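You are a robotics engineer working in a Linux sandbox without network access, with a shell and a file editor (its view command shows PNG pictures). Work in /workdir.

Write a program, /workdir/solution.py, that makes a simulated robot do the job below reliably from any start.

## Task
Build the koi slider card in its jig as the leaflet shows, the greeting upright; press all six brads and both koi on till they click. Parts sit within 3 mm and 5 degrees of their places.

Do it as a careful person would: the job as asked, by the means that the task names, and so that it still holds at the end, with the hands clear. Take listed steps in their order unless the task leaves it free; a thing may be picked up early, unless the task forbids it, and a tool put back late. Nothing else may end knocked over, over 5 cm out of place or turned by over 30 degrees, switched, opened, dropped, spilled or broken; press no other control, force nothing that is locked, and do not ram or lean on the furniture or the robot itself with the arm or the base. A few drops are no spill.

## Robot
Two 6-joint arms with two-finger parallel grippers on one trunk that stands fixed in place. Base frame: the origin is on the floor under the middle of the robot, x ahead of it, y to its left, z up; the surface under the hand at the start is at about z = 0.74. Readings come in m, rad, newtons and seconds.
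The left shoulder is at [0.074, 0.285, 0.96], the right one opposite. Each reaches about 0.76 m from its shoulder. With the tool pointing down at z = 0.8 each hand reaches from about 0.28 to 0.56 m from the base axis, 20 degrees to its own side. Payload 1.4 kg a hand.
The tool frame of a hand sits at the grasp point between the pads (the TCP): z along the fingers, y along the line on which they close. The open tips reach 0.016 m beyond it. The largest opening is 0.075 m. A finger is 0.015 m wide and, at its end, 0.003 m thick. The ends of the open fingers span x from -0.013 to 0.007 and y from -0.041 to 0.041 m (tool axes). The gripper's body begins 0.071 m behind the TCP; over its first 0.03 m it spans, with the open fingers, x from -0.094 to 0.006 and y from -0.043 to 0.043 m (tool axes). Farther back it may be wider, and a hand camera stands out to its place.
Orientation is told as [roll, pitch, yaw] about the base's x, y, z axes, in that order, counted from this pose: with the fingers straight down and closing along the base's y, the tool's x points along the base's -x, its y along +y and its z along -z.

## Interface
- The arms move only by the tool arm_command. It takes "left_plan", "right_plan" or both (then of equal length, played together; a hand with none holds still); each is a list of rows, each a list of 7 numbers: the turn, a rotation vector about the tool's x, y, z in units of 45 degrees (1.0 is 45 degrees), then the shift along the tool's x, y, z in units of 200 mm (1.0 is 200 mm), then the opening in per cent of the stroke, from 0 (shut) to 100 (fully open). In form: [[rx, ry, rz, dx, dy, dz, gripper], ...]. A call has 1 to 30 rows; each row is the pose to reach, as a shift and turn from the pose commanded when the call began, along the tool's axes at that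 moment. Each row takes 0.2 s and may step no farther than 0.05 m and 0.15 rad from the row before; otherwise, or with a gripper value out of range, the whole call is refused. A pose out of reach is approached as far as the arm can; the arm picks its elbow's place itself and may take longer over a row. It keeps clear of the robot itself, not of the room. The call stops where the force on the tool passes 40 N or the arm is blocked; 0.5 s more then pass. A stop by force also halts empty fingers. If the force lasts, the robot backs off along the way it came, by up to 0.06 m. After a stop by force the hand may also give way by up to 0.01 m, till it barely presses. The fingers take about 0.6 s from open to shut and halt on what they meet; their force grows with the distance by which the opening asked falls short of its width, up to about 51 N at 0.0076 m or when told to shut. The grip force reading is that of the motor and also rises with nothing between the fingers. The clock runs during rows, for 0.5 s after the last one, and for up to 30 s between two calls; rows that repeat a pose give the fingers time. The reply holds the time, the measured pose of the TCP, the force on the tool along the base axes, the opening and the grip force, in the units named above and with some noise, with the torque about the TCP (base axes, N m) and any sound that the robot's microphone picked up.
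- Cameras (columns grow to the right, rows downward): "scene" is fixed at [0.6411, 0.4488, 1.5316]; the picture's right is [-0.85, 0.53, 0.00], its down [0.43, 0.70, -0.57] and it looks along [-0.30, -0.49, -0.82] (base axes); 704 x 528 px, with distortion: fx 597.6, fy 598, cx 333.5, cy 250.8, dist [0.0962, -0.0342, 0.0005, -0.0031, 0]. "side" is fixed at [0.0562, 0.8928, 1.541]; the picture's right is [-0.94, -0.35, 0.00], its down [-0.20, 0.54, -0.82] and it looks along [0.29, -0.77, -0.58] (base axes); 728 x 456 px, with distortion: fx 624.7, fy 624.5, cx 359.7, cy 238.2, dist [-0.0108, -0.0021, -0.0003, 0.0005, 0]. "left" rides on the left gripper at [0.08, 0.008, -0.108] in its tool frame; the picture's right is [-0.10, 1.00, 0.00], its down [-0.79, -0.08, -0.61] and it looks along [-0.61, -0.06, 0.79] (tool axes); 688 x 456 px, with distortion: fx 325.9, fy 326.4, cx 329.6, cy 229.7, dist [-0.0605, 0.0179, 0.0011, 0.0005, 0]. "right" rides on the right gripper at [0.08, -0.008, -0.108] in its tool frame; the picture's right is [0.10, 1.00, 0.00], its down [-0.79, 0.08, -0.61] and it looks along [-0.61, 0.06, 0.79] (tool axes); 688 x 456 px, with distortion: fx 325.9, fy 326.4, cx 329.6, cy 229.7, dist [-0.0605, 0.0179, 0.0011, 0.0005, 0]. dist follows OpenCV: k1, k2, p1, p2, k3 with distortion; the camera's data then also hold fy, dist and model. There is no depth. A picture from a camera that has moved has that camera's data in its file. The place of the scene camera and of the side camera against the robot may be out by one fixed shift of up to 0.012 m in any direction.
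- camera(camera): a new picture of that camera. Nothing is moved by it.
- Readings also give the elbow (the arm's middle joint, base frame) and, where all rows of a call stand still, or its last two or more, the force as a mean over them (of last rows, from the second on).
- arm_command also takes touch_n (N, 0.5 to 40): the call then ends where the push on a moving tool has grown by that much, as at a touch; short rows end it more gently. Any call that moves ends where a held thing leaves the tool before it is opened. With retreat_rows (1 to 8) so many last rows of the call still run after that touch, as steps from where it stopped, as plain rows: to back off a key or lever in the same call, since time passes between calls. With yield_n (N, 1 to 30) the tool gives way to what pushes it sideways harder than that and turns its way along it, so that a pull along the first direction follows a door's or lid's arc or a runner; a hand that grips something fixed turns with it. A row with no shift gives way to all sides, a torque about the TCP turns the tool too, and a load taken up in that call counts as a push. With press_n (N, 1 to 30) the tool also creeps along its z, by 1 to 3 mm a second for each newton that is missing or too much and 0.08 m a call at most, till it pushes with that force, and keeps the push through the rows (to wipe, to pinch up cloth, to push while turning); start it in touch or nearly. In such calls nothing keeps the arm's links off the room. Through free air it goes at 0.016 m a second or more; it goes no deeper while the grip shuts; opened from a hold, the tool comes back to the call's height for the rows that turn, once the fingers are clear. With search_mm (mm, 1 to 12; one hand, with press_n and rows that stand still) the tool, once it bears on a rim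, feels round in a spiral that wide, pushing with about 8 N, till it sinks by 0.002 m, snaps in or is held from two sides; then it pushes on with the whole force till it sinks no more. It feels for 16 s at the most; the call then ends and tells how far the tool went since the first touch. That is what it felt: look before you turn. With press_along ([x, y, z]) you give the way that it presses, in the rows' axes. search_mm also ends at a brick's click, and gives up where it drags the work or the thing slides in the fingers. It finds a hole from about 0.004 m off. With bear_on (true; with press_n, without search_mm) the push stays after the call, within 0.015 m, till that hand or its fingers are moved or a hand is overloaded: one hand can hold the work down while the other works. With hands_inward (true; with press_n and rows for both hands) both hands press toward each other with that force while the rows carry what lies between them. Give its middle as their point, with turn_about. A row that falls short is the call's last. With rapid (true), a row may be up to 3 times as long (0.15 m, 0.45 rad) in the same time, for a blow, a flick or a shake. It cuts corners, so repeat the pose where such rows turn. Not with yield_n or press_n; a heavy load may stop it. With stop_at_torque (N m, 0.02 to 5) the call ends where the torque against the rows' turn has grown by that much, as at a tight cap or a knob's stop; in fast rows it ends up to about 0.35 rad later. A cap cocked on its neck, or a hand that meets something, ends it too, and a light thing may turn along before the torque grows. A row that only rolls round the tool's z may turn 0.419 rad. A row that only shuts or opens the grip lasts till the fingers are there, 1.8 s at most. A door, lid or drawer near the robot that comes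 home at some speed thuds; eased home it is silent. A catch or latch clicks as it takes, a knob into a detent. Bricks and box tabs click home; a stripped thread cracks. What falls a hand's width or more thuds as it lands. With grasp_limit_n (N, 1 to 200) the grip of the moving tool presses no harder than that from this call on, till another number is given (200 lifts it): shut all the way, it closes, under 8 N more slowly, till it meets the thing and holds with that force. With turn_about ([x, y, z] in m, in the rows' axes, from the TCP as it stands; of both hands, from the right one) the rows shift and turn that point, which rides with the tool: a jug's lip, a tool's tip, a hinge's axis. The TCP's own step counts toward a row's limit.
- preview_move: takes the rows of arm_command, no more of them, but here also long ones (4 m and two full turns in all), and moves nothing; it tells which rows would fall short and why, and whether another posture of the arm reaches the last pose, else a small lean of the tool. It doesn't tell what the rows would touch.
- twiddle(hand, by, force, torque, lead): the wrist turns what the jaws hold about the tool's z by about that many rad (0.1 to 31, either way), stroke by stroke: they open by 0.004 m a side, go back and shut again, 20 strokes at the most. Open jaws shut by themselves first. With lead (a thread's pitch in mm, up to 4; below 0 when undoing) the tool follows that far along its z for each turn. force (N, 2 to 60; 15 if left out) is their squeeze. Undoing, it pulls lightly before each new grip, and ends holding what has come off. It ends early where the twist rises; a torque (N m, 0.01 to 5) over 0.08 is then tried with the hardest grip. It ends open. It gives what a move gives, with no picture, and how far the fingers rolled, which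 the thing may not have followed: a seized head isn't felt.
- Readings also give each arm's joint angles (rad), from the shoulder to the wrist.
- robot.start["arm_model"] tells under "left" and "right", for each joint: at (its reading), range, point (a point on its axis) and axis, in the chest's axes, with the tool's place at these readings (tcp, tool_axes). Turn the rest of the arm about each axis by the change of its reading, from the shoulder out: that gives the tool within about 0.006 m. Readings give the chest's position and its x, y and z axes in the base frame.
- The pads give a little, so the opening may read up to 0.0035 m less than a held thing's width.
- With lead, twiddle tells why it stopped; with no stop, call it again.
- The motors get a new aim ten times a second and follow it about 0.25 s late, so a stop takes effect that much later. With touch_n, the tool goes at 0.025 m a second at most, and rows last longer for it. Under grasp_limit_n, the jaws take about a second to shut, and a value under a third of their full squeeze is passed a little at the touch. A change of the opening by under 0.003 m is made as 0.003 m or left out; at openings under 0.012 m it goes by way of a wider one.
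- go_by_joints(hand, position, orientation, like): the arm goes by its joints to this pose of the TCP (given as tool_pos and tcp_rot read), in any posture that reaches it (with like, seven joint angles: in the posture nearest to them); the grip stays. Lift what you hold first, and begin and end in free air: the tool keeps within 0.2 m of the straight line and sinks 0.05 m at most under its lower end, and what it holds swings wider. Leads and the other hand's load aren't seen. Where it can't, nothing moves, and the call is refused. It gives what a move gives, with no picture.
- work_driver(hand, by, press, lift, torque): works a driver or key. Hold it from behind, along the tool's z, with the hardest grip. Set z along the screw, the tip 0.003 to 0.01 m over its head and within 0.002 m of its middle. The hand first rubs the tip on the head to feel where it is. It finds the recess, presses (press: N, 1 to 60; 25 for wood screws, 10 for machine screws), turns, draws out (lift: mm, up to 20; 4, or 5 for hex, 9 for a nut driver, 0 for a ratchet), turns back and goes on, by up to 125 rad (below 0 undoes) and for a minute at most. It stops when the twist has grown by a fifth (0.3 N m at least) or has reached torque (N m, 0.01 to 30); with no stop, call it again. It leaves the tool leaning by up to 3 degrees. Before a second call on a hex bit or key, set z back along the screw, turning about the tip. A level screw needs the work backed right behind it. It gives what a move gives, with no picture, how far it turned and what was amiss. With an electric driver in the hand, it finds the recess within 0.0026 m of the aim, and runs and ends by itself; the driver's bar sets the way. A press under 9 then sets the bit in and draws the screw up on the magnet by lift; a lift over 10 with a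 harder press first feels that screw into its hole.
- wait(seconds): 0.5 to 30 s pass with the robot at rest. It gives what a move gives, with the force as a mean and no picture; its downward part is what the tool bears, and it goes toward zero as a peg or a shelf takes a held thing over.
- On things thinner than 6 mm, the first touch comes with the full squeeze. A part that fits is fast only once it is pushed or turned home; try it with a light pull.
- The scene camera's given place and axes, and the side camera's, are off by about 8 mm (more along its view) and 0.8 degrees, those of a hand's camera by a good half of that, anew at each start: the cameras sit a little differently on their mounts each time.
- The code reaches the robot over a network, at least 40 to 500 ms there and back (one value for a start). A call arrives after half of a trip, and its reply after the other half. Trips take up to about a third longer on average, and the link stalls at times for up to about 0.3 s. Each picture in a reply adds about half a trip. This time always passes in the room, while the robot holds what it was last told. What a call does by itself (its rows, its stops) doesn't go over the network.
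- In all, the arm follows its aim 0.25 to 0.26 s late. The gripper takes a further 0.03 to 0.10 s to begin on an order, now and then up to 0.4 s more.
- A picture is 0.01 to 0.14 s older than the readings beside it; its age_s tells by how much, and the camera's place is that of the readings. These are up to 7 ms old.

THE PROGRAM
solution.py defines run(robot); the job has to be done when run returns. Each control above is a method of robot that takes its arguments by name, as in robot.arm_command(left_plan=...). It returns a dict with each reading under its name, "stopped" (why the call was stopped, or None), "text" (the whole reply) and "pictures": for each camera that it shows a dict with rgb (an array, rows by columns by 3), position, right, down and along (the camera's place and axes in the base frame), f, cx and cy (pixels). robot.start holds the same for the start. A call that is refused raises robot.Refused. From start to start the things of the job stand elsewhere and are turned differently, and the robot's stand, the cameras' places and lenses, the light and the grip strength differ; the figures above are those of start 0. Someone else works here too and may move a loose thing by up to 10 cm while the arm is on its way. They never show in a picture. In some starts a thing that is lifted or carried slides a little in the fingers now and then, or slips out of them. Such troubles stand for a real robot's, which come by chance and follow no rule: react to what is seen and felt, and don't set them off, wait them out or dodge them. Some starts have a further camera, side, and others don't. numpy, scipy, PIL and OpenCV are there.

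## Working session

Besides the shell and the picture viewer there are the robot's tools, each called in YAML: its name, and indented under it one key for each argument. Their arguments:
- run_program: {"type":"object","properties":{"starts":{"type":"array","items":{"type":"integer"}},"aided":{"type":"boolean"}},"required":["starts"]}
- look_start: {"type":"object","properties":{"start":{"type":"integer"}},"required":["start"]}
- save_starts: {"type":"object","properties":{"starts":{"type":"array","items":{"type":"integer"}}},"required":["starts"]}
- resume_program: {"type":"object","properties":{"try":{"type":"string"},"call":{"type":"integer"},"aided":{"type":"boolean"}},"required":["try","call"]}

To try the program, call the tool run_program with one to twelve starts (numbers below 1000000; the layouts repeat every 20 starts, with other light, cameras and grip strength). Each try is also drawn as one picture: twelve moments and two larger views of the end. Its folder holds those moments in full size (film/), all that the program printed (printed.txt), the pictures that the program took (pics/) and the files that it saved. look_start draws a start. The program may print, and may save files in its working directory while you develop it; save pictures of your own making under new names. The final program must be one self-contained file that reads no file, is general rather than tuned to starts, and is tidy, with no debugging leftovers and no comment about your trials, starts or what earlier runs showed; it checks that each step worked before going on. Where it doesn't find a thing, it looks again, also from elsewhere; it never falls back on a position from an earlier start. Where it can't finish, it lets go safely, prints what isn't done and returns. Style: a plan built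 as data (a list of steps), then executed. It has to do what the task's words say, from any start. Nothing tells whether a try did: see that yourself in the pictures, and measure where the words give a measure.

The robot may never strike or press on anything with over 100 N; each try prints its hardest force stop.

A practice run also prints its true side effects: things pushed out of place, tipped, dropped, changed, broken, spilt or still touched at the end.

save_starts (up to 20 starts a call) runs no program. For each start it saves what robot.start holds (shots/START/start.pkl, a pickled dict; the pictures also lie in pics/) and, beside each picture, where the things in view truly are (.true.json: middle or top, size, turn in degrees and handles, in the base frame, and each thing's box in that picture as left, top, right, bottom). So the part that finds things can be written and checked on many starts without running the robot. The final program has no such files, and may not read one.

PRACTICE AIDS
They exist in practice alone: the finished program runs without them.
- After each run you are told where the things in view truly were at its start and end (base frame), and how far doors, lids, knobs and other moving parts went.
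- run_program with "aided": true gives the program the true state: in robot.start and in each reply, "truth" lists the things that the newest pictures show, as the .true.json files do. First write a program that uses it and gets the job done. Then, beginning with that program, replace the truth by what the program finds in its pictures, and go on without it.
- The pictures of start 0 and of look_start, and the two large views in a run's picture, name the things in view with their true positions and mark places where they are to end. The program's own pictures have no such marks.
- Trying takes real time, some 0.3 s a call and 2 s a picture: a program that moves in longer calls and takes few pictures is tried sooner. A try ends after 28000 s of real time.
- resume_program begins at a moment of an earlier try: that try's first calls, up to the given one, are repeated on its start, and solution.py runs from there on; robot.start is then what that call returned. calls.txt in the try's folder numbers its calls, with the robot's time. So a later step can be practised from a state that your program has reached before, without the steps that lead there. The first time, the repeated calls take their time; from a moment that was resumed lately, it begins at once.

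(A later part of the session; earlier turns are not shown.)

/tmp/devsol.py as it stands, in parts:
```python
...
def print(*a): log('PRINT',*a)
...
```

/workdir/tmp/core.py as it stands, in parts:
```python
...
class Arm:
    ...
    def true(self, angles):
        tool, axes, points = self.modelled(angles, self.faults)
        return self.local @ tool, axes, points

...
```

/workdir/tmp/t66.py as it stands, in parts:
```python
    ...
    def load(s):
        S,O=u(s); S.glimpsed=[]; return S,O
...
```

View /workdir/tmp/v317.png

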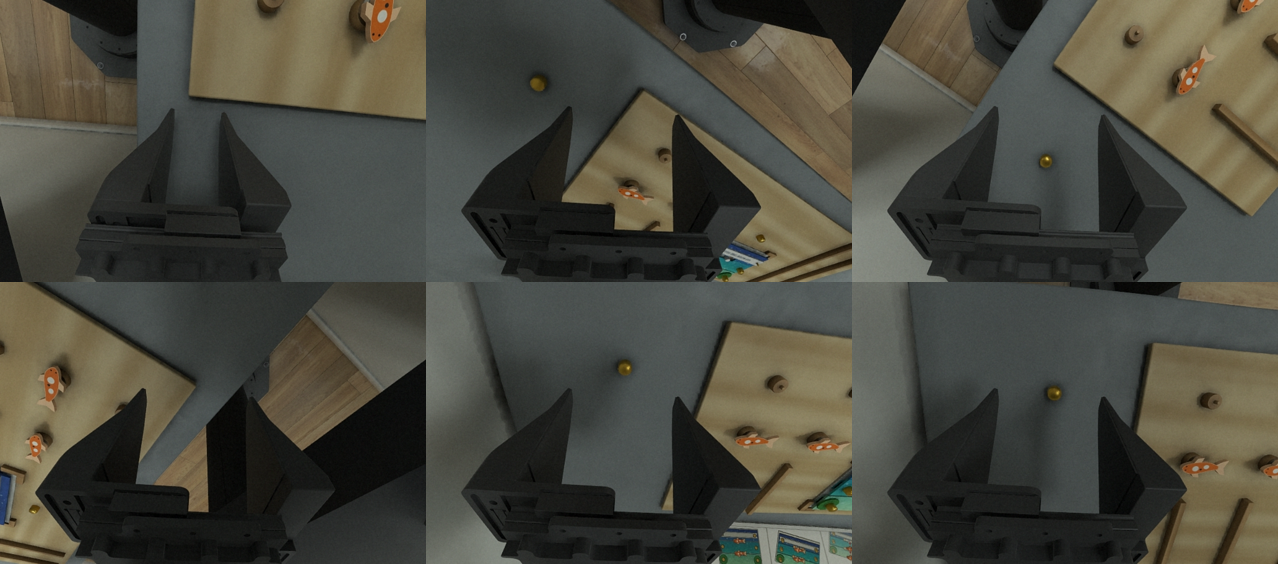

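```bash
cd /workdir; cat src/d_arm.py
```

```text
# ---------------------------------------------------------------- arms

DOWN = np.diag([-1.0, 1.0, -1.0, 1.0])


class Trouble(Exception):
    """A step did not go as planned."""


def tool_pose(place, yaw=0.0, lean=0.0, roll=0.0):
    """Fingers down; lean turns about their closing line (camera down if above 0), roll across it."""
    return frame(place, (0, 0, yaw)) @ frame(vector=(roll, 0, 0)) @ frame(vector=(0, -lean, 0)) @ DOWN


class Arm:
    """One arm: learns from its camera where its tool truly is, and moves the tool there."""
    # How far the arm may differ from its model: joint zeros, sag under load, stand, tool mount.
    FAULTS = np.r_[[0.03] * 6, [0.01] * 6, 25, 25, 8, 0.03, 0.03, 0.05, [2] * 3, [0.01] * 3]
    SCATTER = spread([0.4] * 3, [0.0018] * 3)
    LINK_WEIGHTS = np.array([0, 12, 10, 4.5, 4, 7]) / 1000
    STIFFNESS = np.array([80, 80, 80, 10, 10, 10]) * 1000
    STRAIGHTEST = 0.60           # an elbow that is stretched further may flip over
    EASY_BEND = 0.9              # one that is bent less than this may fall short of its aim

    def __init__(self, robot, side, arms):
        self.robot, self.side, self.sign, self.reply = robot, side, 1 if side == 'left' else -1, robot.start
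        self.arms, model = arms, robot.start['arm_model'][side]
        chest = frame(np.array(robot.start['chest position']) * 1000,
                      Rotation.from_matrix(np.array(robot.start['chest axes']).T).as_rotvec())
        self.joints = [i for i, (low, high) in enumerate(model['range']) if high > low]
        self.zero, self.limits, axes, points = (
            np.array(model[key])[self.joints] for key in ('at', 'range', 'axis', 'point'))
        self.limits = self.limits + (0.03, -0.03)
        self.limits[2, 0] = self.STRAIGHTEST
        self.axes = axes / norm(axes, axis=1)[:, None] @ chest[:3, :3].T
        self.points = put(chest, points * 1000)
        self.tool_at_zero = chest @ frame(np.array(model['tcp']) * 1000,
                                          Rotation.from_matrix(np.array(model['tool_axes']).T).as_rotvec())
        self.stand, self.local = frame((0, 0, -TABLE_HEIGHT - BOARD_THICK)), np.eye(4)
        self.faults, self.fault_doubt, self.records = np.zeros(24), np.eye(24), []
        self.nominal_eye = inv(self.reading) @ View(robot.start['pictures'][side]).pose
        self.eye, self.eyes = self.nominal_eye, []
        self.command, self.adrift, self.opening = self.reading, False, self.width
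        self.clicked, self.failures = False, []

    # Readings

    @property
    def reading(self):
        return frame(np.array(self.reply[self.side + '_tool_pos']) * 1000,
                     Rotation.from_euler('xyz', self.reply[self.side + '_tcp_rot']).as_rotvec()) @ DOWN

    @property
    def width(self):
        return self.reply[self.side + '_width'] * 1000

    @property
    def push(self):
        return self.reply[self.side + '_force'][2]

    @property
    def angles(self):
        rough = np.array(self.reply[self.side + '_joint angles'])[self.joints]
        return self.solve(self.reading[None], rough, self.nominal, margin=-1)[0][0]

    @property
    def tool(self):
        return self.true(self.angles[None])[0][0]

    @property
    def base(self):
        stand = (self.faults * self.FAULTS)[12:18]
        return frame(stand[:3], stand[3:]) @ self.stand

    @property
    def shoulder(self):
        return put(self.base, (*self.points[0, :2], self.points[1, 2]))

    @property
    def heading(self):
        """The turn about the vertical that takes the board's y to the line on which the fingers close."""
        x, y = self.tool[:2, 1]
        return turn((0, 0, np.arctan2(-x, y)))

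    def across(self, doubt):
        axes = np.kron(np.eye(2), self.heading)
        return axes @ doubt @ axes.T

    def ledge(self):
        left, right = (arm.base for arm in self.arms)
        return Thing('ledge', LEDGE, moved(left, gap(left, right) / 2))

    def parking(self, sign):
        """Where the left (1) or the right (-1) hand waits: over its end of the board, but beside the shoulder."""
        aside = sign * put(inv(self.stand), (0, 380 * sign, 0))[1]
        return self.stand @ tool_pose((230, np.clip(aside, 300, 440) * sign, TABLE_HEIGHT + 250))

    def hand(self):
        return Thing('hand', fingers(self.width) + BODY, self.tool)

    # Kinematics, each for a batch of postures

    def nominal(self, angles):
        """The tool's pose and the joints' axes and points, as the robot reckons them."""
        pose, axes, points = np.eye(4), [], []
        for axis, point, angle in zip(self.axes, self.points, (angles - self.zero).T):
            link = np.tile(np.eye(4), (len(angles), 1, 1))
            link[:, :3, :3] = turn(angle[:, None] * axis)
            link[:, :3, 3] = point - link[:, :3, :3] @ point
            pose = pose @ link
            axes.append(pose[:, :3, :3] @ axis)
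            points.append(pose[:, :3, :3] @ point + pose[:, :3, 3])
        return pose @ self.tool_at_zero, np.stack(axes, 1), np.stack(points, 1)

    def modelled(self, angles, faults):
        """The same in the board's frame, for an arm with these faults."""
        zeros, sag, stand, mount = (faults * self.FAULTS).reshape(4, 6)
        tool, axes, points = self.nominal(angles)
        middles = (points + np.concatenate([points[:, 1:], tool[:, None, :3, 3]], 1)) / 2
        levers = np.cross(middles[:, None] - points[:, :, None], (0, 0, -1))
        loads = np.einsum('njkc,njc,jk->nj', levers, axes, np.triu(np.ones((6, 6))) * self.LINK_WEIGHTS)
        tool, axes, points = self.nominal(angles + zeros + sag * loads)
        stand = frame(stand[:3], stand[3:]) @ self.stand
        return stand @ tool @ frame(mount[:3], mount[3:]), axes @ stand[:3, :3].T, put(stand, points)

    def true(self, angles):
        tool, axes, points = self.modelled(angles, self.faults)
        return self.local @ tool, axes, points

    def solve(self, goals, start, model, margin=0.0):
        """The joint angles for these tool poses, and which of the poses they reach."""
        angles, scale = np.broadcast_to(start, (len(goals), 6)), np.array([1, 1, 1, 200, 200, 200])
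        low, high = self.limits[:, 0] + margin, self.limits[:, 1] - margin
        for _ in range(25):
            tool, axes, points = model(angles)
            error = gap(tool, goals) * scale
            slope = np.concatenate([np.cross(axes, tool[:, None, :3, 3] - points), axes], 2) * scale
            for _ in range(2):
                damped = slope @ slope.transpose(0, 2, 1) + 10 * np.eye(6)
                step = np.linalg.solve(damped, slope @ error[..., None])[..., 0]
                slope[(angles <= low) & (step < 0) | (angles >= high) & (step > 0)] = 0
            before, angles = angles, np.clip(
                angles + step / np.maximum(1, np.abs(step).max(1, keepdims=True) / 0.3), low, high)
            if np.abs(angles - before).max() < 1e-5:
                break
        return angles, norm(error, axis=1) < 0.1

    def leeway(self, tools):
        """How far the gripper's body and fingertips stay ahead of what the robot keeps clear round its trunk."""
        ahead = (inv(self.base) @ tools)[:, 0]
        return np.minimum(ahead @ (-32, 0, -136, 1) - 15 * abs(ahead[:, 1]) - 235,
                          ahead @ (12, 0, 15, 1) - 45 * abs(ahead[:, 1]) - 155)

    def may_reach(self, tools):
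        """A quick test that rules out tool poses: too tilted, too far, or too near the robot or its other hand."""
        other = self.parking(-self.sign)[:2, 3]
        usable = ((tools[:, 2, 2] < -0.5) & (self.leeway(tools) > -35)
                  & (norm(tools[:, :3] @ (-44, 0, -240, 1) - self.shoulder, axis=1) < 550)
                  & (norm(tools[:, :2] @ (0, 0, -130, 1) - other, axis=1) > 230))
        usable[usable] = self.overlap(tools[usable]) == 0
        return usable

    def overlap(self, tools):
        """How far the hand would have to move away from the robot to keep a safe distance from the ledge."""
        local = inv(self.ledge().pose) @ tools
        x, z = (local[..., i, :3] @ OPEN_HAND.T + local[..., i, 3:] for i in (0, 2))
        return ((LEDGE_FRONT + 8 - x) * ((LEDGE_Z[0] - 3 < z) & (z < LEDGE_Z[1] + 3))).max(-1).clip(0)

    def off_ledge(self, tools, least=0.0):
        tools = np.array(tools)
        tools[..., :3, 3] += np.maximum(self.overlap(tools), least)[..., None] * self.stand[:3, 0]
        return tools

    def postures(self, goals, margin=0.06):
        """Elbow-up joint angles for true tool poses, and which of the poses are in reach."""
        goals = np.asarray(goals)
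        local = inv(self.stand) @ goals
        away = local[:, :3, 3] - self.points[0]
        bearing = np.arctan2(away[:, 1], away[:, 0])
        roll = (bearing - np.arctan2(local[:, 0, 1] * -1, local[:, 1, 1]) + np.pi) % (2 * np.pi) - np.pi
        start = np.tile([0, 0.7, 1.3, 0.9, np.pi / 2, 0], (len(goals), 1))
        start[:, [0, 5]] = np.c_[bearing, np.clip(roll, -2, 2)] * np.sign(self.axes[0, 2])
        return self.solve(goals, start, self.true, margin)

    # Learning from pictures

    def camera_slopes(self, angles):
        cameras = self.modelled(angles, self.faults)[0] @ self.eye
        slopes = [gap(cameras, self.modelled(angles, self.faults + nudge)[0] @ self.eye) / 1e-3
                  for nudge in np.eye(24) * 1e-3]
        return cameras, np.stack(slopes, 2)

    def camera_doubt(self):
        slope = self.camera_slopes(self.angles[None])[1][0]
        return slope @ self.fault_doubt @ slope.T + self.SCATTER

    def learn(self, fit):
        """Refits the arm's faults to all camera poses found so far, the given one included."""
        weight = fit.information @ inv(np.eye(6) + self.SCATTER @ fit.information)
        self.records.append((self.angles, fit.pose, weight))
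        angles, found, weights = map(np.array, zip(*self.records))
        for _ in range(3 if len(self.records) < 8 else 1):
            cameras, slopes = self.camera_slopes(angles)
            errors = gap(cameras, found)
            misfit = np.einsum('ni,nij,nj->n', errors, weights, errors)
            trust = np.where(np.arange(len(errors)) < len(errors) - 1, 1 / (1 + misfit / 30), 1)
            weighted = slopes.transpose(0, 2, 1) @ weights * trust[:, None, None]
            self.fault_doubt = inv((weighted @ slopes).sum(0) + np.eye(24))
            self.faults = self.faults + self.fault_doubt @ (np.einsum('nij,nj->i', weighted, errors) - self.faults)
        self.local = fit.pose @ inv(self.modelled(angles[-1:], self.faults)[0][0] @ self.eye)

    def picture(self):
        view = View(self.robot.camera(camera=self.side)['pictures'][self.side])
        view.pose = self.tool @ self.eye
        return view

    def sight_fingers(self, view):
        """Refines the camera's place on the hand from the outline of the open fingers."""
        hand, nominal = self.hand(), self.tool @ self.nominal_eye
        tips = Thing('tips', hand.solids[:10], hand.pose)
        hand.solids = hand.solids[10:]
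        fit = view.fit([tips, hand], [tips], view, spread([4.5] * 3, [0.005] * 3), (25, 15, 8, 4, 3), nominal)
        if fit.seen > 80 and fit.support > 0.6:
            self.eyes.append(gap(self.nominal_eye, inv(hand.pose) @ fit.pose))
            self.eye = moved(self.nominal_eye, np.median(self.eyes, 0))
        view.pose = hand.pose @ self.eye

    # Moving

    def play(self, poses, **options):
        """Sends nominal tool poses as rows; a call that is cut short is trouble."""
        for first in range(0, len(poses), 30):
            steps = gap(np.eye(4), inv(self.command) @ np.array(poses[first:first + 30]))
            rows = [[*(step[3:] / (np.pi / 4)), *(step[:3] / 200), 100 * min(self.opening / STROKE, 1)]
                    for step in steps]
            try:
                self.reply = self.robot.arm_command(**{self.side + '_plan': np.array(rows).tolist()}, **options)
            except self.robot.Refused as refusal:
                raise Trouble(f'a move was refused ({refusal})') from None
            self.clicked |= any(sound in str(self.reply.get('heard')) for sound in ('snap', 'click'))
            self.command = poses[first:first + 30][-1]
            if self.reply['stopped'] or 'out of reach' in self.reply['text']:
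                self.command, self.adrift = self.reading, True
                raise Trouble(f"the {self.side} arm was stopped ({self.reply['stopped'] or 'out of reach'})")

    def glide(self, end, pace, still=1):
        """Shifts the command straight to a nominal pose, by pace mm a row."""
        step = gap(self.command, end)
        count = int(max(norm(step[:3]) / pace, norm(step[3:]) / 0.12)) + 1
        self.play([moved(self.command, step * (i + 1) / count) for i in range(count)] + [end] * still)

    def aim(self, goal):
        """The nominal pose at which the tool is truly at the goal."""
        angles, reached = self.solve(self.off_ledge([goal]), self.angles, self.true)
        if not reached.all():
            raise Trouble(f"out of the {self.side} arm's reach")
        return self.nominal(angles)[0][0]

    def move(self, goal, pace=15):
        self.glide(self.aim(goal), pace)

    def travel(self, goal):
        """Takes the tool to a true pose by way of the joints; its height and tilt change evenly."""
        self.local = np.eye(4)
        (last,), reached = self.postures([goal], 0)
        if not reached.all():
            raise Trouble(f"out of the {self.side} arm's reach")
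        share = np.linspace(0, 1, 41)
        angles = self.angles + share[:, None] * (last - self.angles)
        poses = self.true(angles)[0]
        poses[:, 2, 3] = np.interp(share, (0, 1), poses[[0, -1], 2, 3])
        up = poses[0, 2, :3] + share[:, None] * (poses[-1, 2, :3] - poses[0, 2, :3])
        up = np.einsum('nij,nj->ni', poses[:, :3, :3], up / norm(up, axis=1)[:, None])
        poses[:, :3, :3] = turn(np.cross(up, (0, 0, 1))) @ poses[:, :3, :3]
        leeway = self.leeway(poses)
        wanted = np.minimum(np.minimum(leeway[0] + 200 * share, leeway[-1] + 200 * (1 - share)), 10)
        poses = self.off_ledge(poses, wanted - leeway)
        bend = np.minimum(np.minimum(angles[0, 2] + 2 * share, last[2] + 2 * (1 - share)), 0.8)
        angles = self.solve(poses, angles, self.true, np.outer(bend - self.STRAIGHTEST, np.eye(6)[2]))[0]
        poses = self.nominal(angles)[0]
        steps = gap(poses[:-1], poses[1:])
        rows = np.r_[0, np.cumsum(np.max([norm(steps[:, :3], axis=1) / 40, norm(steps[:, 3:], axis=1) / 0.135,
                                          np.abs(np.diff(angles[:, :3], axis=0)).max(1) / 0.12 + 1e-6], 0))]
        speeds = np.minimum(np.arange(rows[-1] + 2, 0, -1) / 3, 1)
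        share, known = np.interp(np.cumsum(speeds) / speeds.sum() * rows[-1], rows, share), share
        offset = gap(poses[0], self.command)
        poses = self.nominal(np.array([np.interp(share, known, joint) for joint in angles.T]).T)[0]
        poses = [moved(pose, (1 - part) * offset) for pose, part in zip(poses, share)]
        self.play(poses + poses[-1:] * 2)

    def lower(self, goal, step, guided=0.0):
        """Creeps down to a true pose and gives the height that is left where it bears on something.

        It never turns back, so the joints' friction stays the same. It steers out the lag
        except over the last guided mm, where pins lead the way.
        """
        free, before = 0.0, np.inf
        while True:
            miss, lag = gap(self.tool, goal), gap(self.command, self.reading)[2]
            height = -miss[2]
            if before - height > 1.5:
                free = max(min(lag, 12), 0)
            if height < 0.7 or lag > max(12, free + 7) or lag > max(6, free + 2) and self.push > 4.5:
                return height
            miss *= (0.7, 0.7, 0, 0.5, 0.5, 0.7) if height > guided else np.zeros(6)
            miss[2], before = -np.clip(height, 1.2, step), height
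            self.glide(moved(self.command, gap(self.reading, self.aim(moved(self.tool, miss)))), 4.5, still=2)

    def sweep(self, goal):
        """Slides the tool straight to a true pose in short steps, steering out the lag."""
        start = self.tool
        way = gap(start, goal)
        for share in np.linspace(0, 1, int(norm(way[:3]) / 6) + 2)[1:]:
            self.glide(moved(self.command, 0.7 * gap(self.reading, self.aim(moved(start, share * way)))), 3)

    def press(self, point, force):
        """Bears straight down at a point and eases off: each joint aims as far ahead as its share of the force asks."""
        angles = self.angles
        _, axes, points = self.true(angles[None])
        torques = -force * np.cross(axes[0], point - points[0])[:, 2]
        shares = np.interp(np.arange(25), (-1, 12, 15, 23), (0.1, 1, 1, 0.1))
        self.play(list(self.nominal(angles + np.outer(shares, torques / self.STIFFNESS))[0]))

    def relax(self):
        self.glide(self.reading, 8)

    def grip(self, opening, **options):
        self.opening = opening
        self.play([self.command], **options)
```

```bash
cd /workdir; ls shots | sort -n | tr '\n' ' '; python3 - <<'E'
from PIL import Image, ImageDraw
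import glob
o=Image.new('RGB',(5*352,4*264))
for i in range(20):
    f=glob.glob(f'shots/{i}/pics/*scene.png')
    if not f: print('no',i); continue
    im=Image.open(f[0]).convert('RGB').resize((352,264))
    ImageDraw.Draw(im).text((4,4),str(i),fill=(255,255,0))
    o.paste(im,((i%5)*352,(i//5)*264))
o.save('tmp/all_scene.png')
E
```

```text
0 1 2 3 4 5 6 7 8 9 10 11 12 13 14 15 16 17 18 19 
```

View /workdir/tmp/all_scene.png

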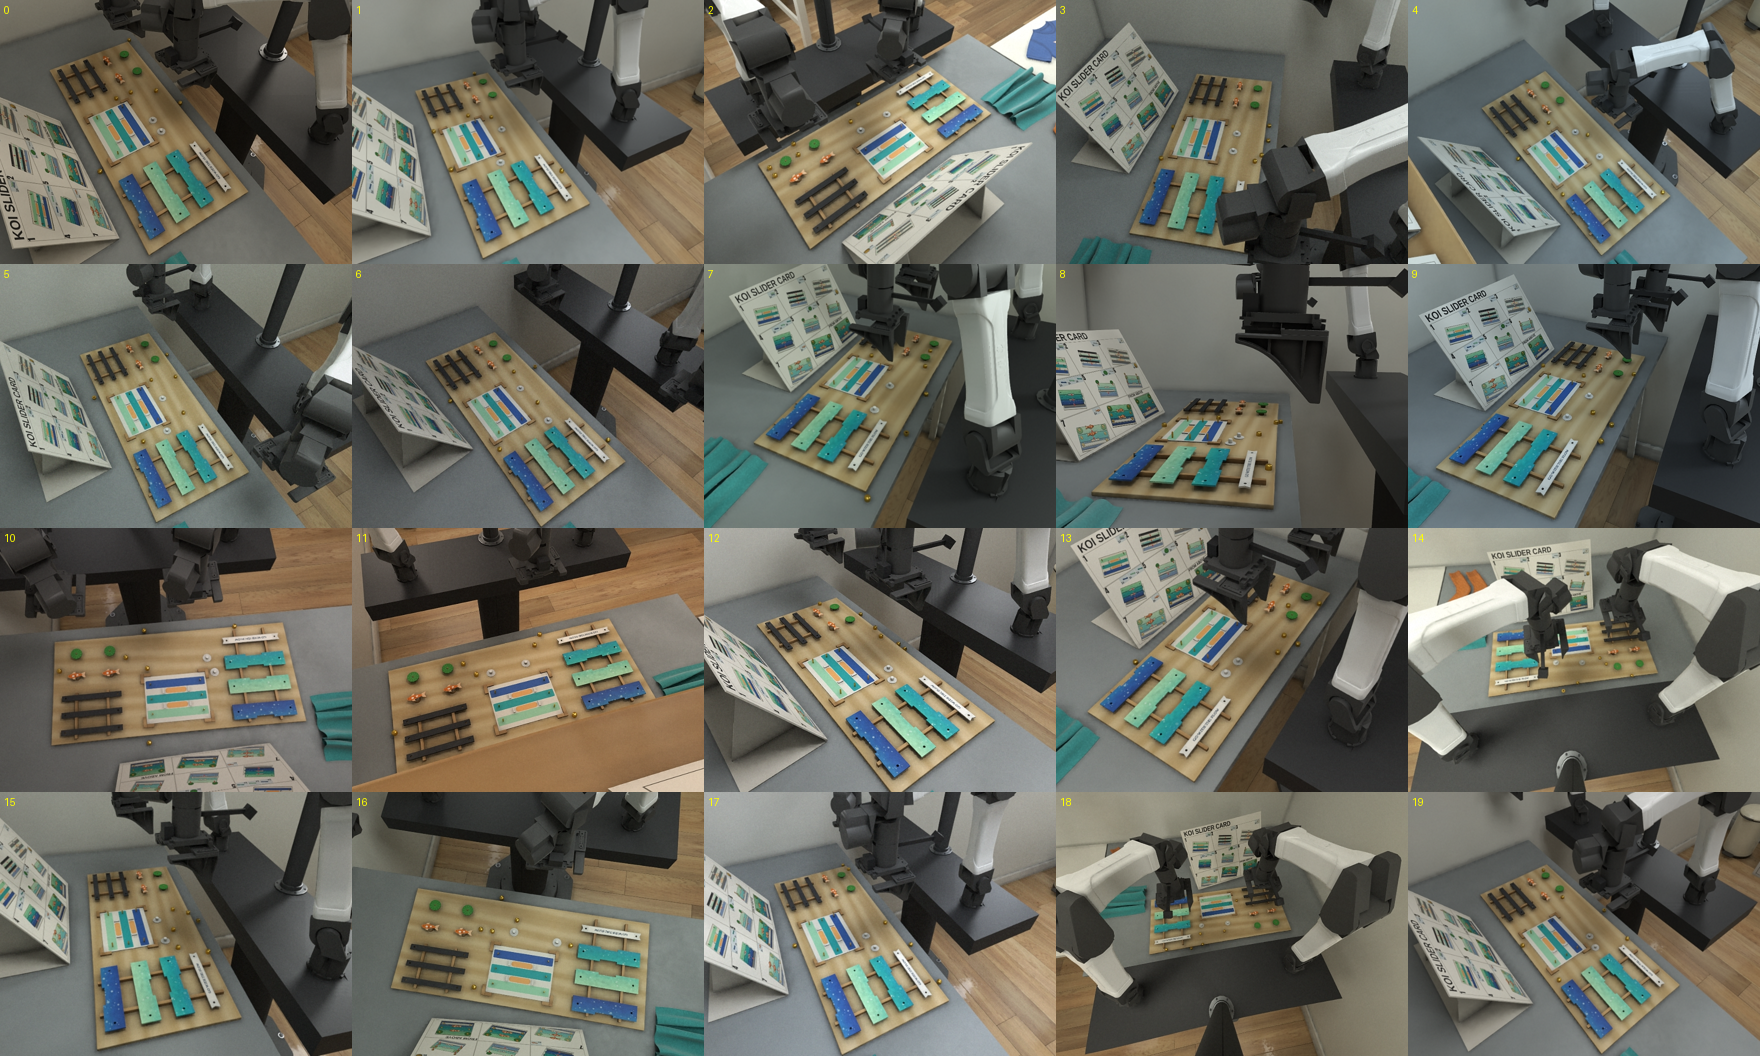

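```bash
cd /workdir; cat src/f_plan.py
```

```text
# ---------------------------------------------------------------- choosing a move

CARRY_HEIGHT = 42
GAP_TO_PICK, GAP_TO_LEAVE, GREATEST_DROP = 8, 5, 5.5
SPINS = np.array([frame(vector=(0, 0, spin)) for spin in np.radians(np.arange(0, 360, 15))])
# How far along the tool's z the middle of a part may lie while it is turned, and what that costs.
TURNING_DEPTHS = {13: 0, 15: 0.2}
# Points of the pads (x and z) and heights along a brad at which the two may meet, and what they cost.
PINCHES = {(0, 13): 0, (0, 14.5): 0.2, (5, 14.5): 0.3, (-5, 14.5): 0.3, (-6, 11): 0.4}
PINCH_HEIGHTS = {4.5: 0, 7: 0.2, 2: 0.3, 9: 0.9}
# Its holes let a long part go onto its pins tipped towards the robot, which lengthens the reach.
SLANT, SLANT_COST = frame(vector=(0, np.radians(-10), 0)), 3
# A long part is shoved with two fingers, so that it does not turn.
SHOVE_LENGTHS, SHOVE_OPENINGS = (70, 35), {False: 0, True: 58}


@dataclass(frozen=True)
class Righting:
    limit: float                 # the tilt beyond which a part has to be righted
    middle: tuple                # where it is gripped for that
    width: float
    slants: dict                 # tilts in degrees at which it may be let go, and the cost of the work then left


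RIGHTINGS = {'brad': Righting(0.2, BRAD_MIDDLE, 14, {0: 0, 15: 0.1, 28: 0.4, 90: 4, 100: 4.3, 108: 4.8}),
             'slider': Righting(1, (0, 0, 1.5), 26, {0: 0, 20: 0.1, 40: 0.3, 55: 0.8, 129: 4})}


@dataclass
class Move:
    arm: Arm
    part: Thing
    hold: np.ndarray             # the tool's pose in the part's frame
    width: float                 # between the pads
    seat: np.ndarray             # the part's pose at the end
    cost: float
    action: str = 'set down'     # to be gripped anew; or 'seat' it for good, or 'shove' it without a grip
    origin: np.ndarray = None    # the part's pose when it was gripped


def tilt_cost(lean, roll):
    return 0.4 * abs(lean) + 1.5 * np.maximum(lean, 0) ** 2 + 2.6 * abs(roll)


def tilts(lean_step, rolls):
    """Pairs of the tool's lean and roll, the most upright first."""
    pairs = itertools.product(np.arange(-40, 51, lean_step), np.union1d(rolls, np.negative(rolls)))
    return sorted(np.radians(list(pairs)), key=lambda pair: tilt_cost(*pair))


def level_holds(grip):
    """Yields the holds for a level part and their costs, tilt by tilt of the tool."""
    for lean, roll in tilts(10, (0, 6, 10, 14, 18)):
        found = []
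        for yaw, offset, (rank, tip) in itertools.product(np.radians(grip.yaws), grip.offsets, enumerate(grip.tips)):
            pose = tool_pose((0, 0, 0), yaw, lean, roll)
            ends = put(pose, [[(x, s * grip.width / 2, PAD_END) for x in (-PAD_HALF, PAD_HALF)] for s in (-1, 1)])
            corner = ends[:, ends[0, :, 2].argmin()]
            middle = (ends.mean((0, 1)) + corner.mean(0) * abs(lean)) / (1 + abs(lean))
            pose = moved(pose, (-middle[0], offset - middle[1], tip - corner[:, 2].max()))
            end = put(inv(pose), (0, 87 * np.sign(pose[1, 0]), 3))
            end_unseen = len(grip.offsets) > 1 and 80 - end[0] < 0.1 * (108 + end[2])
            found.append((pose, abs(offset) / 100 + rank + end_unseen + grip.cost + grip.roll_cost * abs(roll)))
        yield tilt_cost(lean, roll) + grip.cost, *map(np.array, zip(*found))


def turning_holds(middle):
    """Holds on a round part's middle, across its axis, from all round the closing line."""
    for depth, cost in TURNING_DEPTHS.items():
        holds = np.array([tool_pose(middle, np.pi / 2, lean) @ frame((0, 0, -depth))
                          for lean in np.radians(np.arange(0, 360, 5))])
        yield cost, holds, np.full(len(holds), cost)


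def pinching_holds():
    """Yields holds with one point of the pads on the origin, tilt by tilt of the tool."""
    for lean, roll in tilts(5, (0, 5, 10, 15, 20)):
        holds = [tool_pose((0, 0, 0), 0, lean, roll) @ frame((-x, 0, -z)) for x, z in PINCHES]
        yield tilt_cost(lean, roll), np.array(holds), np.array(list(PINCHES.values()))


def alike(name, poses):
    """These poses and, of a slider or a brad, all turns of them about its axis."""
    poses = np.reshape(poses, (-1, 1, 4, 4))
    return (poses @ SPINS if name in ('slider', 'brad') else poses).reshape(-1, 4, 4)


def aloft(tools, points, height=CARRY_HEIGHT):
    """The tool poses lifted till these points, in the tool's frame, are all that high."""
    tools = np.array(tools)
    tools[..., 2, 3] = height - (tools[..., 2, :3] @ points.T).min(-1)
    return tools


def posture_costs(arm, tools, usable):
    """What it costs the arm to take each of these tool poses and the pose above it."""
    costs = np.full(len(tools), np.inf)
    usable = usable & arm.may_reach(tools)
    if usable.any():
        tools = np.vstack([tools[usable], arm.off_ledge(aloft(tools[usable], OPEN_HAND))])
        angles, reached = arm.postures(tools)
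        cramped = np.clip((10 - arm.leeway(tools)) / 25, 0, None)
        slack = np.minimum(angles - arm.limits[:, 0], arm.limits[:, 1] - angles).min(1)
        stretch = 2 * np.clip((Arm.EASY_BEND - angles[:, 2]) / 0.25, 0, None) ** 2
        cost = np.clip(0.25 - slack, 0, 1) + stretch + cramped + 0.05 * np.abs(angles[:, 5])
        for failed in arm.failures:
            cost += 0.6 * (norm(gap(tools, failed) * (1, 1, 1, 50, 50, 50), axis=1) < 15)
        cost[~reached] = np.inf
        costs[usable] = cost.reshape(2, -1).max(0)
    return costs


def hand_cost(tools):
    return tilt_cost(np.arctan2(-tools[:, 2, 0], -tools[:, 2, 2]), np.arcsin(tools[:, 2, 1].clip(-1, 1))) / 2


def may_hold(arm, tools):
    return arm.may_reach(tools) & (abs(tools[:, 2, 1]) < 0.35)


def release_costs(arm, tools, relief, width, greatest_drop):
    """What it costs to let go at these tool poses, or as far above them as the fingers need."""
    points = np.vstack([hand_points(width + more) for more in (0, GAP_TO_LEAVE)])
    drop, possible = np.full(len(tools), np.inf), may_hold(arm, tools)
    drop[possible] = np.clip(0.5 - relief.room(tools[possible], points), 0, None)
    tools, usable = tools.copy(), drop <= greatest_drop
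    tools[usable, 2, 3] += drop[usable]
    return posture_costs(arm, tools, usable) + drop / 10 + hand_cost(tools)


def grip_costs(arm, part, tools, reliefs, width):
    """What it costs to grip at these tool poses; it costs more where it is tight, askew or out of sight."""
    points = np.vstack([hand_points(width + more) for more in (0, GAP_TO_PICK)])
    skew = abs(np.sin(2 * np.arccos((tools[:, :3, 1] @ part.pose[:3, 2]).clip(-1, 1)))) / 2
    usable, (close, wide) = may_hold(arm, tools) & (skew < 0.35), reliefs
    usable[usable] = close.room(tools[usable], points) > 0.4
    costs = posture_costs(arm, tools, usable)
    usable = costs < np.inf
    costs[usable] += 1.0 * (wide.room(tools[usable], points) < 0.4) + 1.5 * (wide.room(tools[usable], SIGHT) < 0)
    return 0.6 * costs + hand_cost(tools) + 2 * skew * (tilt(part.pose) > 0.2)


def choose_move(scene, starts, seats, holds, width, greatest_drop, seat_costs=0.0, least=np.inf):
    """The cheapest way for one arm to take a part from one of its poses in starts to one of the seats."""
    best = None
    ledge = scene.arms[0].ledge()
    around = {part: (Relief(scene.others(part), 1, part), Relief(scene.others(part) + [ledge], 4, part))
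              for part in starts}
    at_seat = Relief([thing for thing in scene.things if thing not in starts or len(starts) > 1], 1)
    for floor, ways, way_costs in holds:
        if floor > least:
            break
        for arm in scene.arms:
            if not may_hold(arm, (seats[:, None] @ ways).reshape(-1, 4, 4)).any():
                continue
            grips = [(part, grip) for part, poses in starts.items() for grip in poses[:, None] @ ways]
            picking = np.hstack([grip_costs(arm, part, (poses[:, None] @ ways).reshape(-1, 4, 4), around[part], width)
                                 for part, poses in starts.items()]).reshape(len(grips), -1)
            picking += way_costs + 0.1 * (arm is not scene.working)
            worthy = np.flatnonzero(picking.min(0) < least)
            if not len(worthy):
                continue
            releases = seats[:, None] @ ways[worthy]
            placing = release_costs(arm, releases.reshape(-1, 4, 4), at_seat, width, greatest_drop)
            placing = (placing.reshape(len(seats), -1).T + seat_costs).T
            costs = picking[:, worthy] + placing.min(0)
            i, j = np.unravel_index(costs.argmin(), costs.shape)
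            if costs[i, j] < least:
                (part, grip), least = grips[i], costs[i, j]
                hold = inv(part.pose) @ grip[worthy[j]]
                best = Move(arm, part, hold, width, releases[placing[:, j].argmin(), j] @ inv(hold), least)
    return best


def carry(scene, parts, seats, greatest_drop, seat_costs=0.0, least=np.inf):
    """The cheapest way to take one of these level parts to one of the seats."""
    name, best = parts[0].kind, None
    starts = {part: alike(name, part.pose) for part in parts}
    for grip in KINDS[name].grips:
        best = choose_move(scene, starts, alike(name, seats), level_holds(grip), grip.width, greatest_drop,
                           seat_costs, best.cost if best else least) or best
    return best


def free_places(scene, part):
    """Level poses at which the part can be set down: in the racks, or where the arms reach the board best."""
    kind, others = KINDS[part.kind], scene.others(part)
    corners = np.vstack([corners for corners, _ in part.solids])
    footprint = (np.linspace(0, 1, 25)[:, None, None] * corners).reshape(-1, 3)
    relief = Relief(others, 12 if kind.long else 22)
    places = [frame((x, y, 0)) for x in range(-175, 71, 35) for y in range(-315, 316, 35)]
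    places = [place for place in places if relief.at(put(place, footprint)).max() <= 0]
    chosen = []
    for side in (-1, 1):
        handy = put(scene.arms[0].base, (390, 130 * side, TABLE_HEIGHT))
        places.sort(key=lambda place: norm(place[:3, 3] - handy))
        chosen, places = chosen + places[:2], places[2:]
    relief = Relief(others, 12)
    for ((near, far), y), inward in itertools.product(RACKS, (20, 0)) if kind.long else ():
        racked = [frame((x, y - inward * np.sign(y), RAIL_TOP)) for x in np.arange(near + kind.width / 2, far - 30, 10)]
        chosen += [place for place in racked if relief.at(put(place, footprint)).max() <= RAIL_TOP + 0.5][:4:3]
    return chosen


def resting_place(scene, arm, origin):
    """Where the held part can be put down as it is gripped. A small part is not balanced on its stand again."""
    part = scene.held
    places = np.array([origin, *alike(part.kind, free_places(scene, part))])
    costs = release_costs(arm, places @ inv(scene.in_hand), Relief(scene.others(part), 1), arm.width, GREATEST_DROP)
    costs[0] += -0.5 if KINDS[part.kind].long else 2
    return places[costs.argmin()]


def righting_move(scene, part):
    """Stands a toppled part up, or lays it ready for that; if no grip allows either, moves it as it lies."""
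    places, righting = free_places(scene, part), RIGHTINGS[part.kind]
    ends = [(frame(place[:3, 3], (0, 0, np.radians(yaw))) @ frame(vector=(np.radians(slant * sign), 0, 0)), cost)
            for place in places[::2] for sign in (-1, 1) for slant, cost in righting.slants.items()
            for yaw in (range(0, 360, 30) if slant < 60 else (90, 270))]
    seats, costs = map(np.array, zip(*ends))
    seats[:, 2, 3] = -(seats[:, 2, :3] @ put(inv(part.pose), part.corners()).T).min(1)
    move = choose_move(scene, {part: alike(part.kind, part.pose)}, seats, turning_holds(righting.middle),
                       righting.width, GREATEST_DROP, costs)
    return move or shift(scene, [part], places)


def shift(scene, parts, places):
    """Takes one of the parts, as it lies, to one of the places. A brad is pinched wherever the pads get at it."""
    if parts[0].kind != 'brad':
        return carry(scene, parts, places, GREATEST_DROP)
    best = None
    for brad, (height, cost) in itertools.product(parts, PINCH_HEIGHTS.items()):
        point = put(brad.pose, (0, 0, height))
        seats = [raised(place, point[2] - brad.corners()[:, 2].min()) for place in places]
        best = choose_move(scene, {brad: alike('brad', frame(point))}, alike('brad', seats), pinching_holds(),
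                           KINDS['brad'].width, GREATEST_DROP, cost, best.cost if best else np.inf) or best
    return best


def shoving_holds(long):
    """Tool poses with a point of the fingers' camera side on or just over the origin, and that side facing along -x."""
    holds = []
    for lean, roll, depth in itertools.product(range(0, 50, 5), (0,) if long else range(-55, 56, 5), (6, 9, 12)):
        pose = tool_pose((0, 0, 0), 0, *np.radians((lean, roll))) @ frame((-PAD_HALF, 0, depth - PAD_END))
        holds += [frame((0, 0, lift), (0, 0, -np.arctan2(-pose[1, 0], -pose[0, 0]))) @ pose for lift in (0, 1, 2)]
    return np.array(holds)


def shove(scene, part):
    """The push along whatever bears it that brings a part, which no hand can grip, nearest to a shoulder."""
    long, corners, best = KINDS[part.kind].long, part.corners(), None
    middle, (bottom, top) = corners.mean(0), np.sort(corners[:, 2])[[0, -1]]
    footprint = middle + (np.linspace(0, 0.8, 25)[:, None, None] * (corners - middle)).reshape(-1, 3)
    ground, around = Relief(scene.others(part)), Relief(scene.others(part), 1, part)
    holds, points = shoving_holds(long), hand_points(SHOVE_OPENINGS[long])
    lanes = (frame(vector=(0, 0, gap(np.eye(4), part.pose)[5])) @ SPINS[::12]) if long else SPINS
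    for arm, lane, length in itertools.product(scene.arms, lanes, SHOVE_LENGTHS):
        way = -lane[:3, 0]
        slides = np.outer(np.arange(0, length + 1, 7), way)
        gain = norm(middle - arm.shoulder) - norm(middle + slides[-1] - arm.shoulder)
        if gain < 10 or abs(ground.at(footprint + slides[:, None]).max(1) - bottom).max() > 2.5:
            continue
        behind = middle + way * (((corners - middle) @ way).min() - 3)
        tools = moved(lane, (*behind[:2], min(top, bottom + 8))) @ holds
        usable = arm.may_reach(tools)
        for slide in slides:
            usable[usable] = around.room(frame(slide) @ tools[usable], points) > 0.5
        costs = posture_costs(arm, tools, usable) + hand_cost(tools) + tools[:, 2] @ (0, 0, PAD_END, 1) / 5 - gain / 10
        if costs.min() < (best.cost if best else np.inf):
            hold = inv(part.pose) @ tools[costs.argmin()]
            best = Move(arm, part, hold, SHOVE_OPENINGS[long], moved(part.pose, slides[-1]), costs.min(), 'shove')
    return best


def relay(scene, parts, stops, onward, stages):
    """The first move of a way that leads over so many stops at most; onward gives the best move on from some stops."""
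    stops, goals = list(stops), []
    while stops and (last := onward(stops)):
        stops.remove(last.part)
        goals.append(last.part.pose)
        if first := shift(scene, parts, goals[-1:]):
            return first
    if goals and stages > 1:
        return relay(scene, parts, stops, lambda stops: shift(scene, stops, goals), stages - 1)
    return None


def level_move(scene, parts, seat):
    """The move that takes a level part to the seat or, where that is awkward or can't be made, to a stop on the way."""
    name, kind, places = parts[0].kind, KINDS[parts[0].kind], free_places(scene, parts[0])
    seats, costs = ([seat, seat @ SLANT], (0, SLANT_COST)) if kind.long else ([seat], 0)
    direct = carry(scene, parts, seats, kind.drop, costs)
    if direct:
        direct.action = 'seat'
        if direct.cost < 1.5:
            return direct
    elif not shift(scene, parts, places):
        return None
    least, stages = (direct.cost - 0.9, 1) if direct else (np.inf, 2)
    stops = [Thing(name, SHAPES[name], place) for place in places]
    first = relay(scene, parts, stops, lambda stops: carry(scene, stops, seats, kind.drop, costs, least), stages)
    return first or direct


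def next_move(scene, parts, seat):
    """The move that brings one of the parts nearest to sitting at the seat, or None."""
    level = [part for part in parts if part.kind not in RIGHTINGS or tilt(part.pose) < RIGHTINGS[part.kind].limit]
    moves = itertools.chain([level_move(scene, level, seat)] if level else [],
                            (righting_move(scene, part) for part in parts if part not in level),
                            (shove(scene, part) for part in parts
                             if not shift(scene, [part], free_places(scene, part))))
    return next(filter(None, moves), None)
```

```bash
cd /workdir; cat src/a_geo.py | head -120; python3 - <<'E'
import json,glob
f=glob.glob('/workdir/shots/17/pics/*scene.true.json')[0]
d=json.load(open(f)); 
print(type(d)); 
for t in (d if isinstance(d,list) else d.get('things',d))[:40]: print({k:v for k,v in t.items() if k!='box'})
E
```

```text
"""Builds the koi slider card in its jig.

Lengths are in mm. The board's frame has its origin on the board under the middle of the card,
x away from the robot, y to its left and z up. Poses are 4 x 4 matrices.
"""
import itertools
from contextlib import suppress
from dataclasses import dataclass, field, replace

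import cv2
import numpy as np
from scipy.optimize import linprog
from scipy.spatial.transform import Rotation


# ---------------------------------------------------------------- frames

def turn(vector):
    vector = np.asarray(vector, float)
    return Rotation.from_rotvec(vector.reshape(-1, 3)).as_matrix().reshape(vector.shape + (3,))


def frame(place=(0, 0, 0), vector=(0, 0, 0)):
    pose = np.eye(4)
    pose[:3, :3], pose[:3, 3] = turn(vector), place
    return pose


def put(pose, points):
    return np.asarray(points, float) @ pose[:3, :3].T + pose[:3, 3]


def gap(a, b):
    """The shift and turn, along the outer axes, that take the poses a to the poses b."""
    between = b[..., :3, :3] @ np.swapaxes(a[..., :3, :3], -1, -2)
    vector = Rotation.from_matrix(between.reshape(-1, 3, 3)).as_rotvec()
    return np.concatenate([b[..., :3, 3] - a[..., :3, 3], vector.reshape(between.shape[:-1])], -1)


def moved(pose, step):
    """The pose shifted by step[:3] and, if given, turned about its own origin by step[3:]."""
    new = pose.copy()
    new[:3, 3] += step[:3]
    if len(step) == 6:
        new[:3, :3] = turn(step[3:]) @ pose[:3, :3]
    return new


def raised(pose, height):
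    return moved(pose, (0, 0, height))


def tilt(pose):
    return np.arccos(np.clip(pose[2, 2], -1, 1))


def spread(*sigmas):
    return np.diag(np.square(np.hstack(sigmas)))


inv, norm = np.linalg.inv, np.linalg.norm

<class 'dict'>
{'name': 'black spacer strip', 'centre': [0.559, -0.1, 0.761], 'size': [0.17, 0.016, 0.004], 'yaw': -90.0, 'tilt': 0, 'foot_top_z': [0.759, 0.763]}
{'name': 'black spacer strip', 'centre': [0.511, -0.1, 0.761], 'size': [0.17, 0.016, 0.004], 'yaw': -90.0, 'tilt': 0, 'foot_top_z': [0.759, 0.763]}
{'name': 'black spacer strip', 'centre': [0.463, -0.1, 0.761], 'size': [0.17, 0.016, 0.004], 'yaw': -90.0, 'tilt': 0, 'foot_top_z': [0.759, 0.763]}
{'name': 'mint green inked band', 'centre': [0.472, 0.39, 0.76], 'size': [0.178, 0.042, 0.003], 'yaw': -90.0, 'tilt': 0, 'foot_top_z': [0.759, 0.762]}
{'name': 'teal inked band', 'centre': [0.397, 0.39, 0.76], 'size': [0.178, 0.042, 0.003], 'yaw': -90.0, 'tilt': 0, 'foot_top_z': [0.759, 0.762]}
{'name': 'blue inked band', 'centre': [0.547, 0.39, 0.76], 'size': [0.178, 0.042, 0.003], 'yaw': -90.0, 'tilt': 0, 'foot_top_z': [0.759, 0.762]}
{'name': 'greeting banner', 'centre': [0.327, 0.39, 0.76], 'size': [0.17, 0.02, 0.003], 'yaw': -90.0, 'tilt': 0, 'foot_top_z': [0.759, 0.762]}
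{'name': 'lily pad', 'centre': [0.327, -0.045, 0.76], 'size': [0.034, 0.032, 0.003], 'yaw': -90.0, 'tilt': 0, 'foot_top_z': [0.759, 0.762]}
{'name': 'white slider', 'centre': [0.377, 0.259, 0.755], 'size': [0.026, 0.026, 0.013], 'yaw': 159.0, 'tilt': 0, 'foot_top_z': [0.749, 0.762]}
{'name': 'lily pad', 'centre': [0.327, -0.145, 0.76], 'size': [0.034, 0.032, 0.003], 'yaw': -90.0, 'tilt': 0, 'foot_top_z': [0.759, 0.762]}
{'name': 'white slider', 'centre': [0.38, 0.2, 0.755], 'size': [0.026, 0.026, 0.013], 'yaw': 20.0, 'tilt': 0, 'foot_top_z': [0.749, 0.762]}
{'name': 'orange koi', 'centre': [0.397, -0.042, 0.761], 'size': [0.051, 0.023, 0.009], 'yaw': -90.0, 'tilt': 0, 'foot_top_z': [0.757, 0.766]}
{'name': 'orange koi', 'centre': [0.397, -0.142, 0.761], 'size': [0.051, 0.023, 0.009], 'yaw': -90.0, 'tilt': 0, 'foot_top_z': [0.757, 0.766]}
{'name': 'gold brad', 'centre': [0.265, 0.445, 0.745], 'size': [0.014, 0.014, 0.011], 'yaw': 126.0, 'tilt': 0, 'foot_top_z': [0.74, 0.751]}
{'name': 'gold brad', 'centre': [0.6, 0.134, 0.745], 'size': [0.014, 0.014, 0.011], 'yaw': 14.0, 'tilt': 0, 'foot_top_z': [0.74, 0.751]}
{'name': 'gold brad', 'centre': [0.263, 0.292, 0.745], 'size': [0.014, 0.014, 0.011], 'yaw': 45.0, 'tilt': 0, 'foot_top_z': [0.74, 0.751]}
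```

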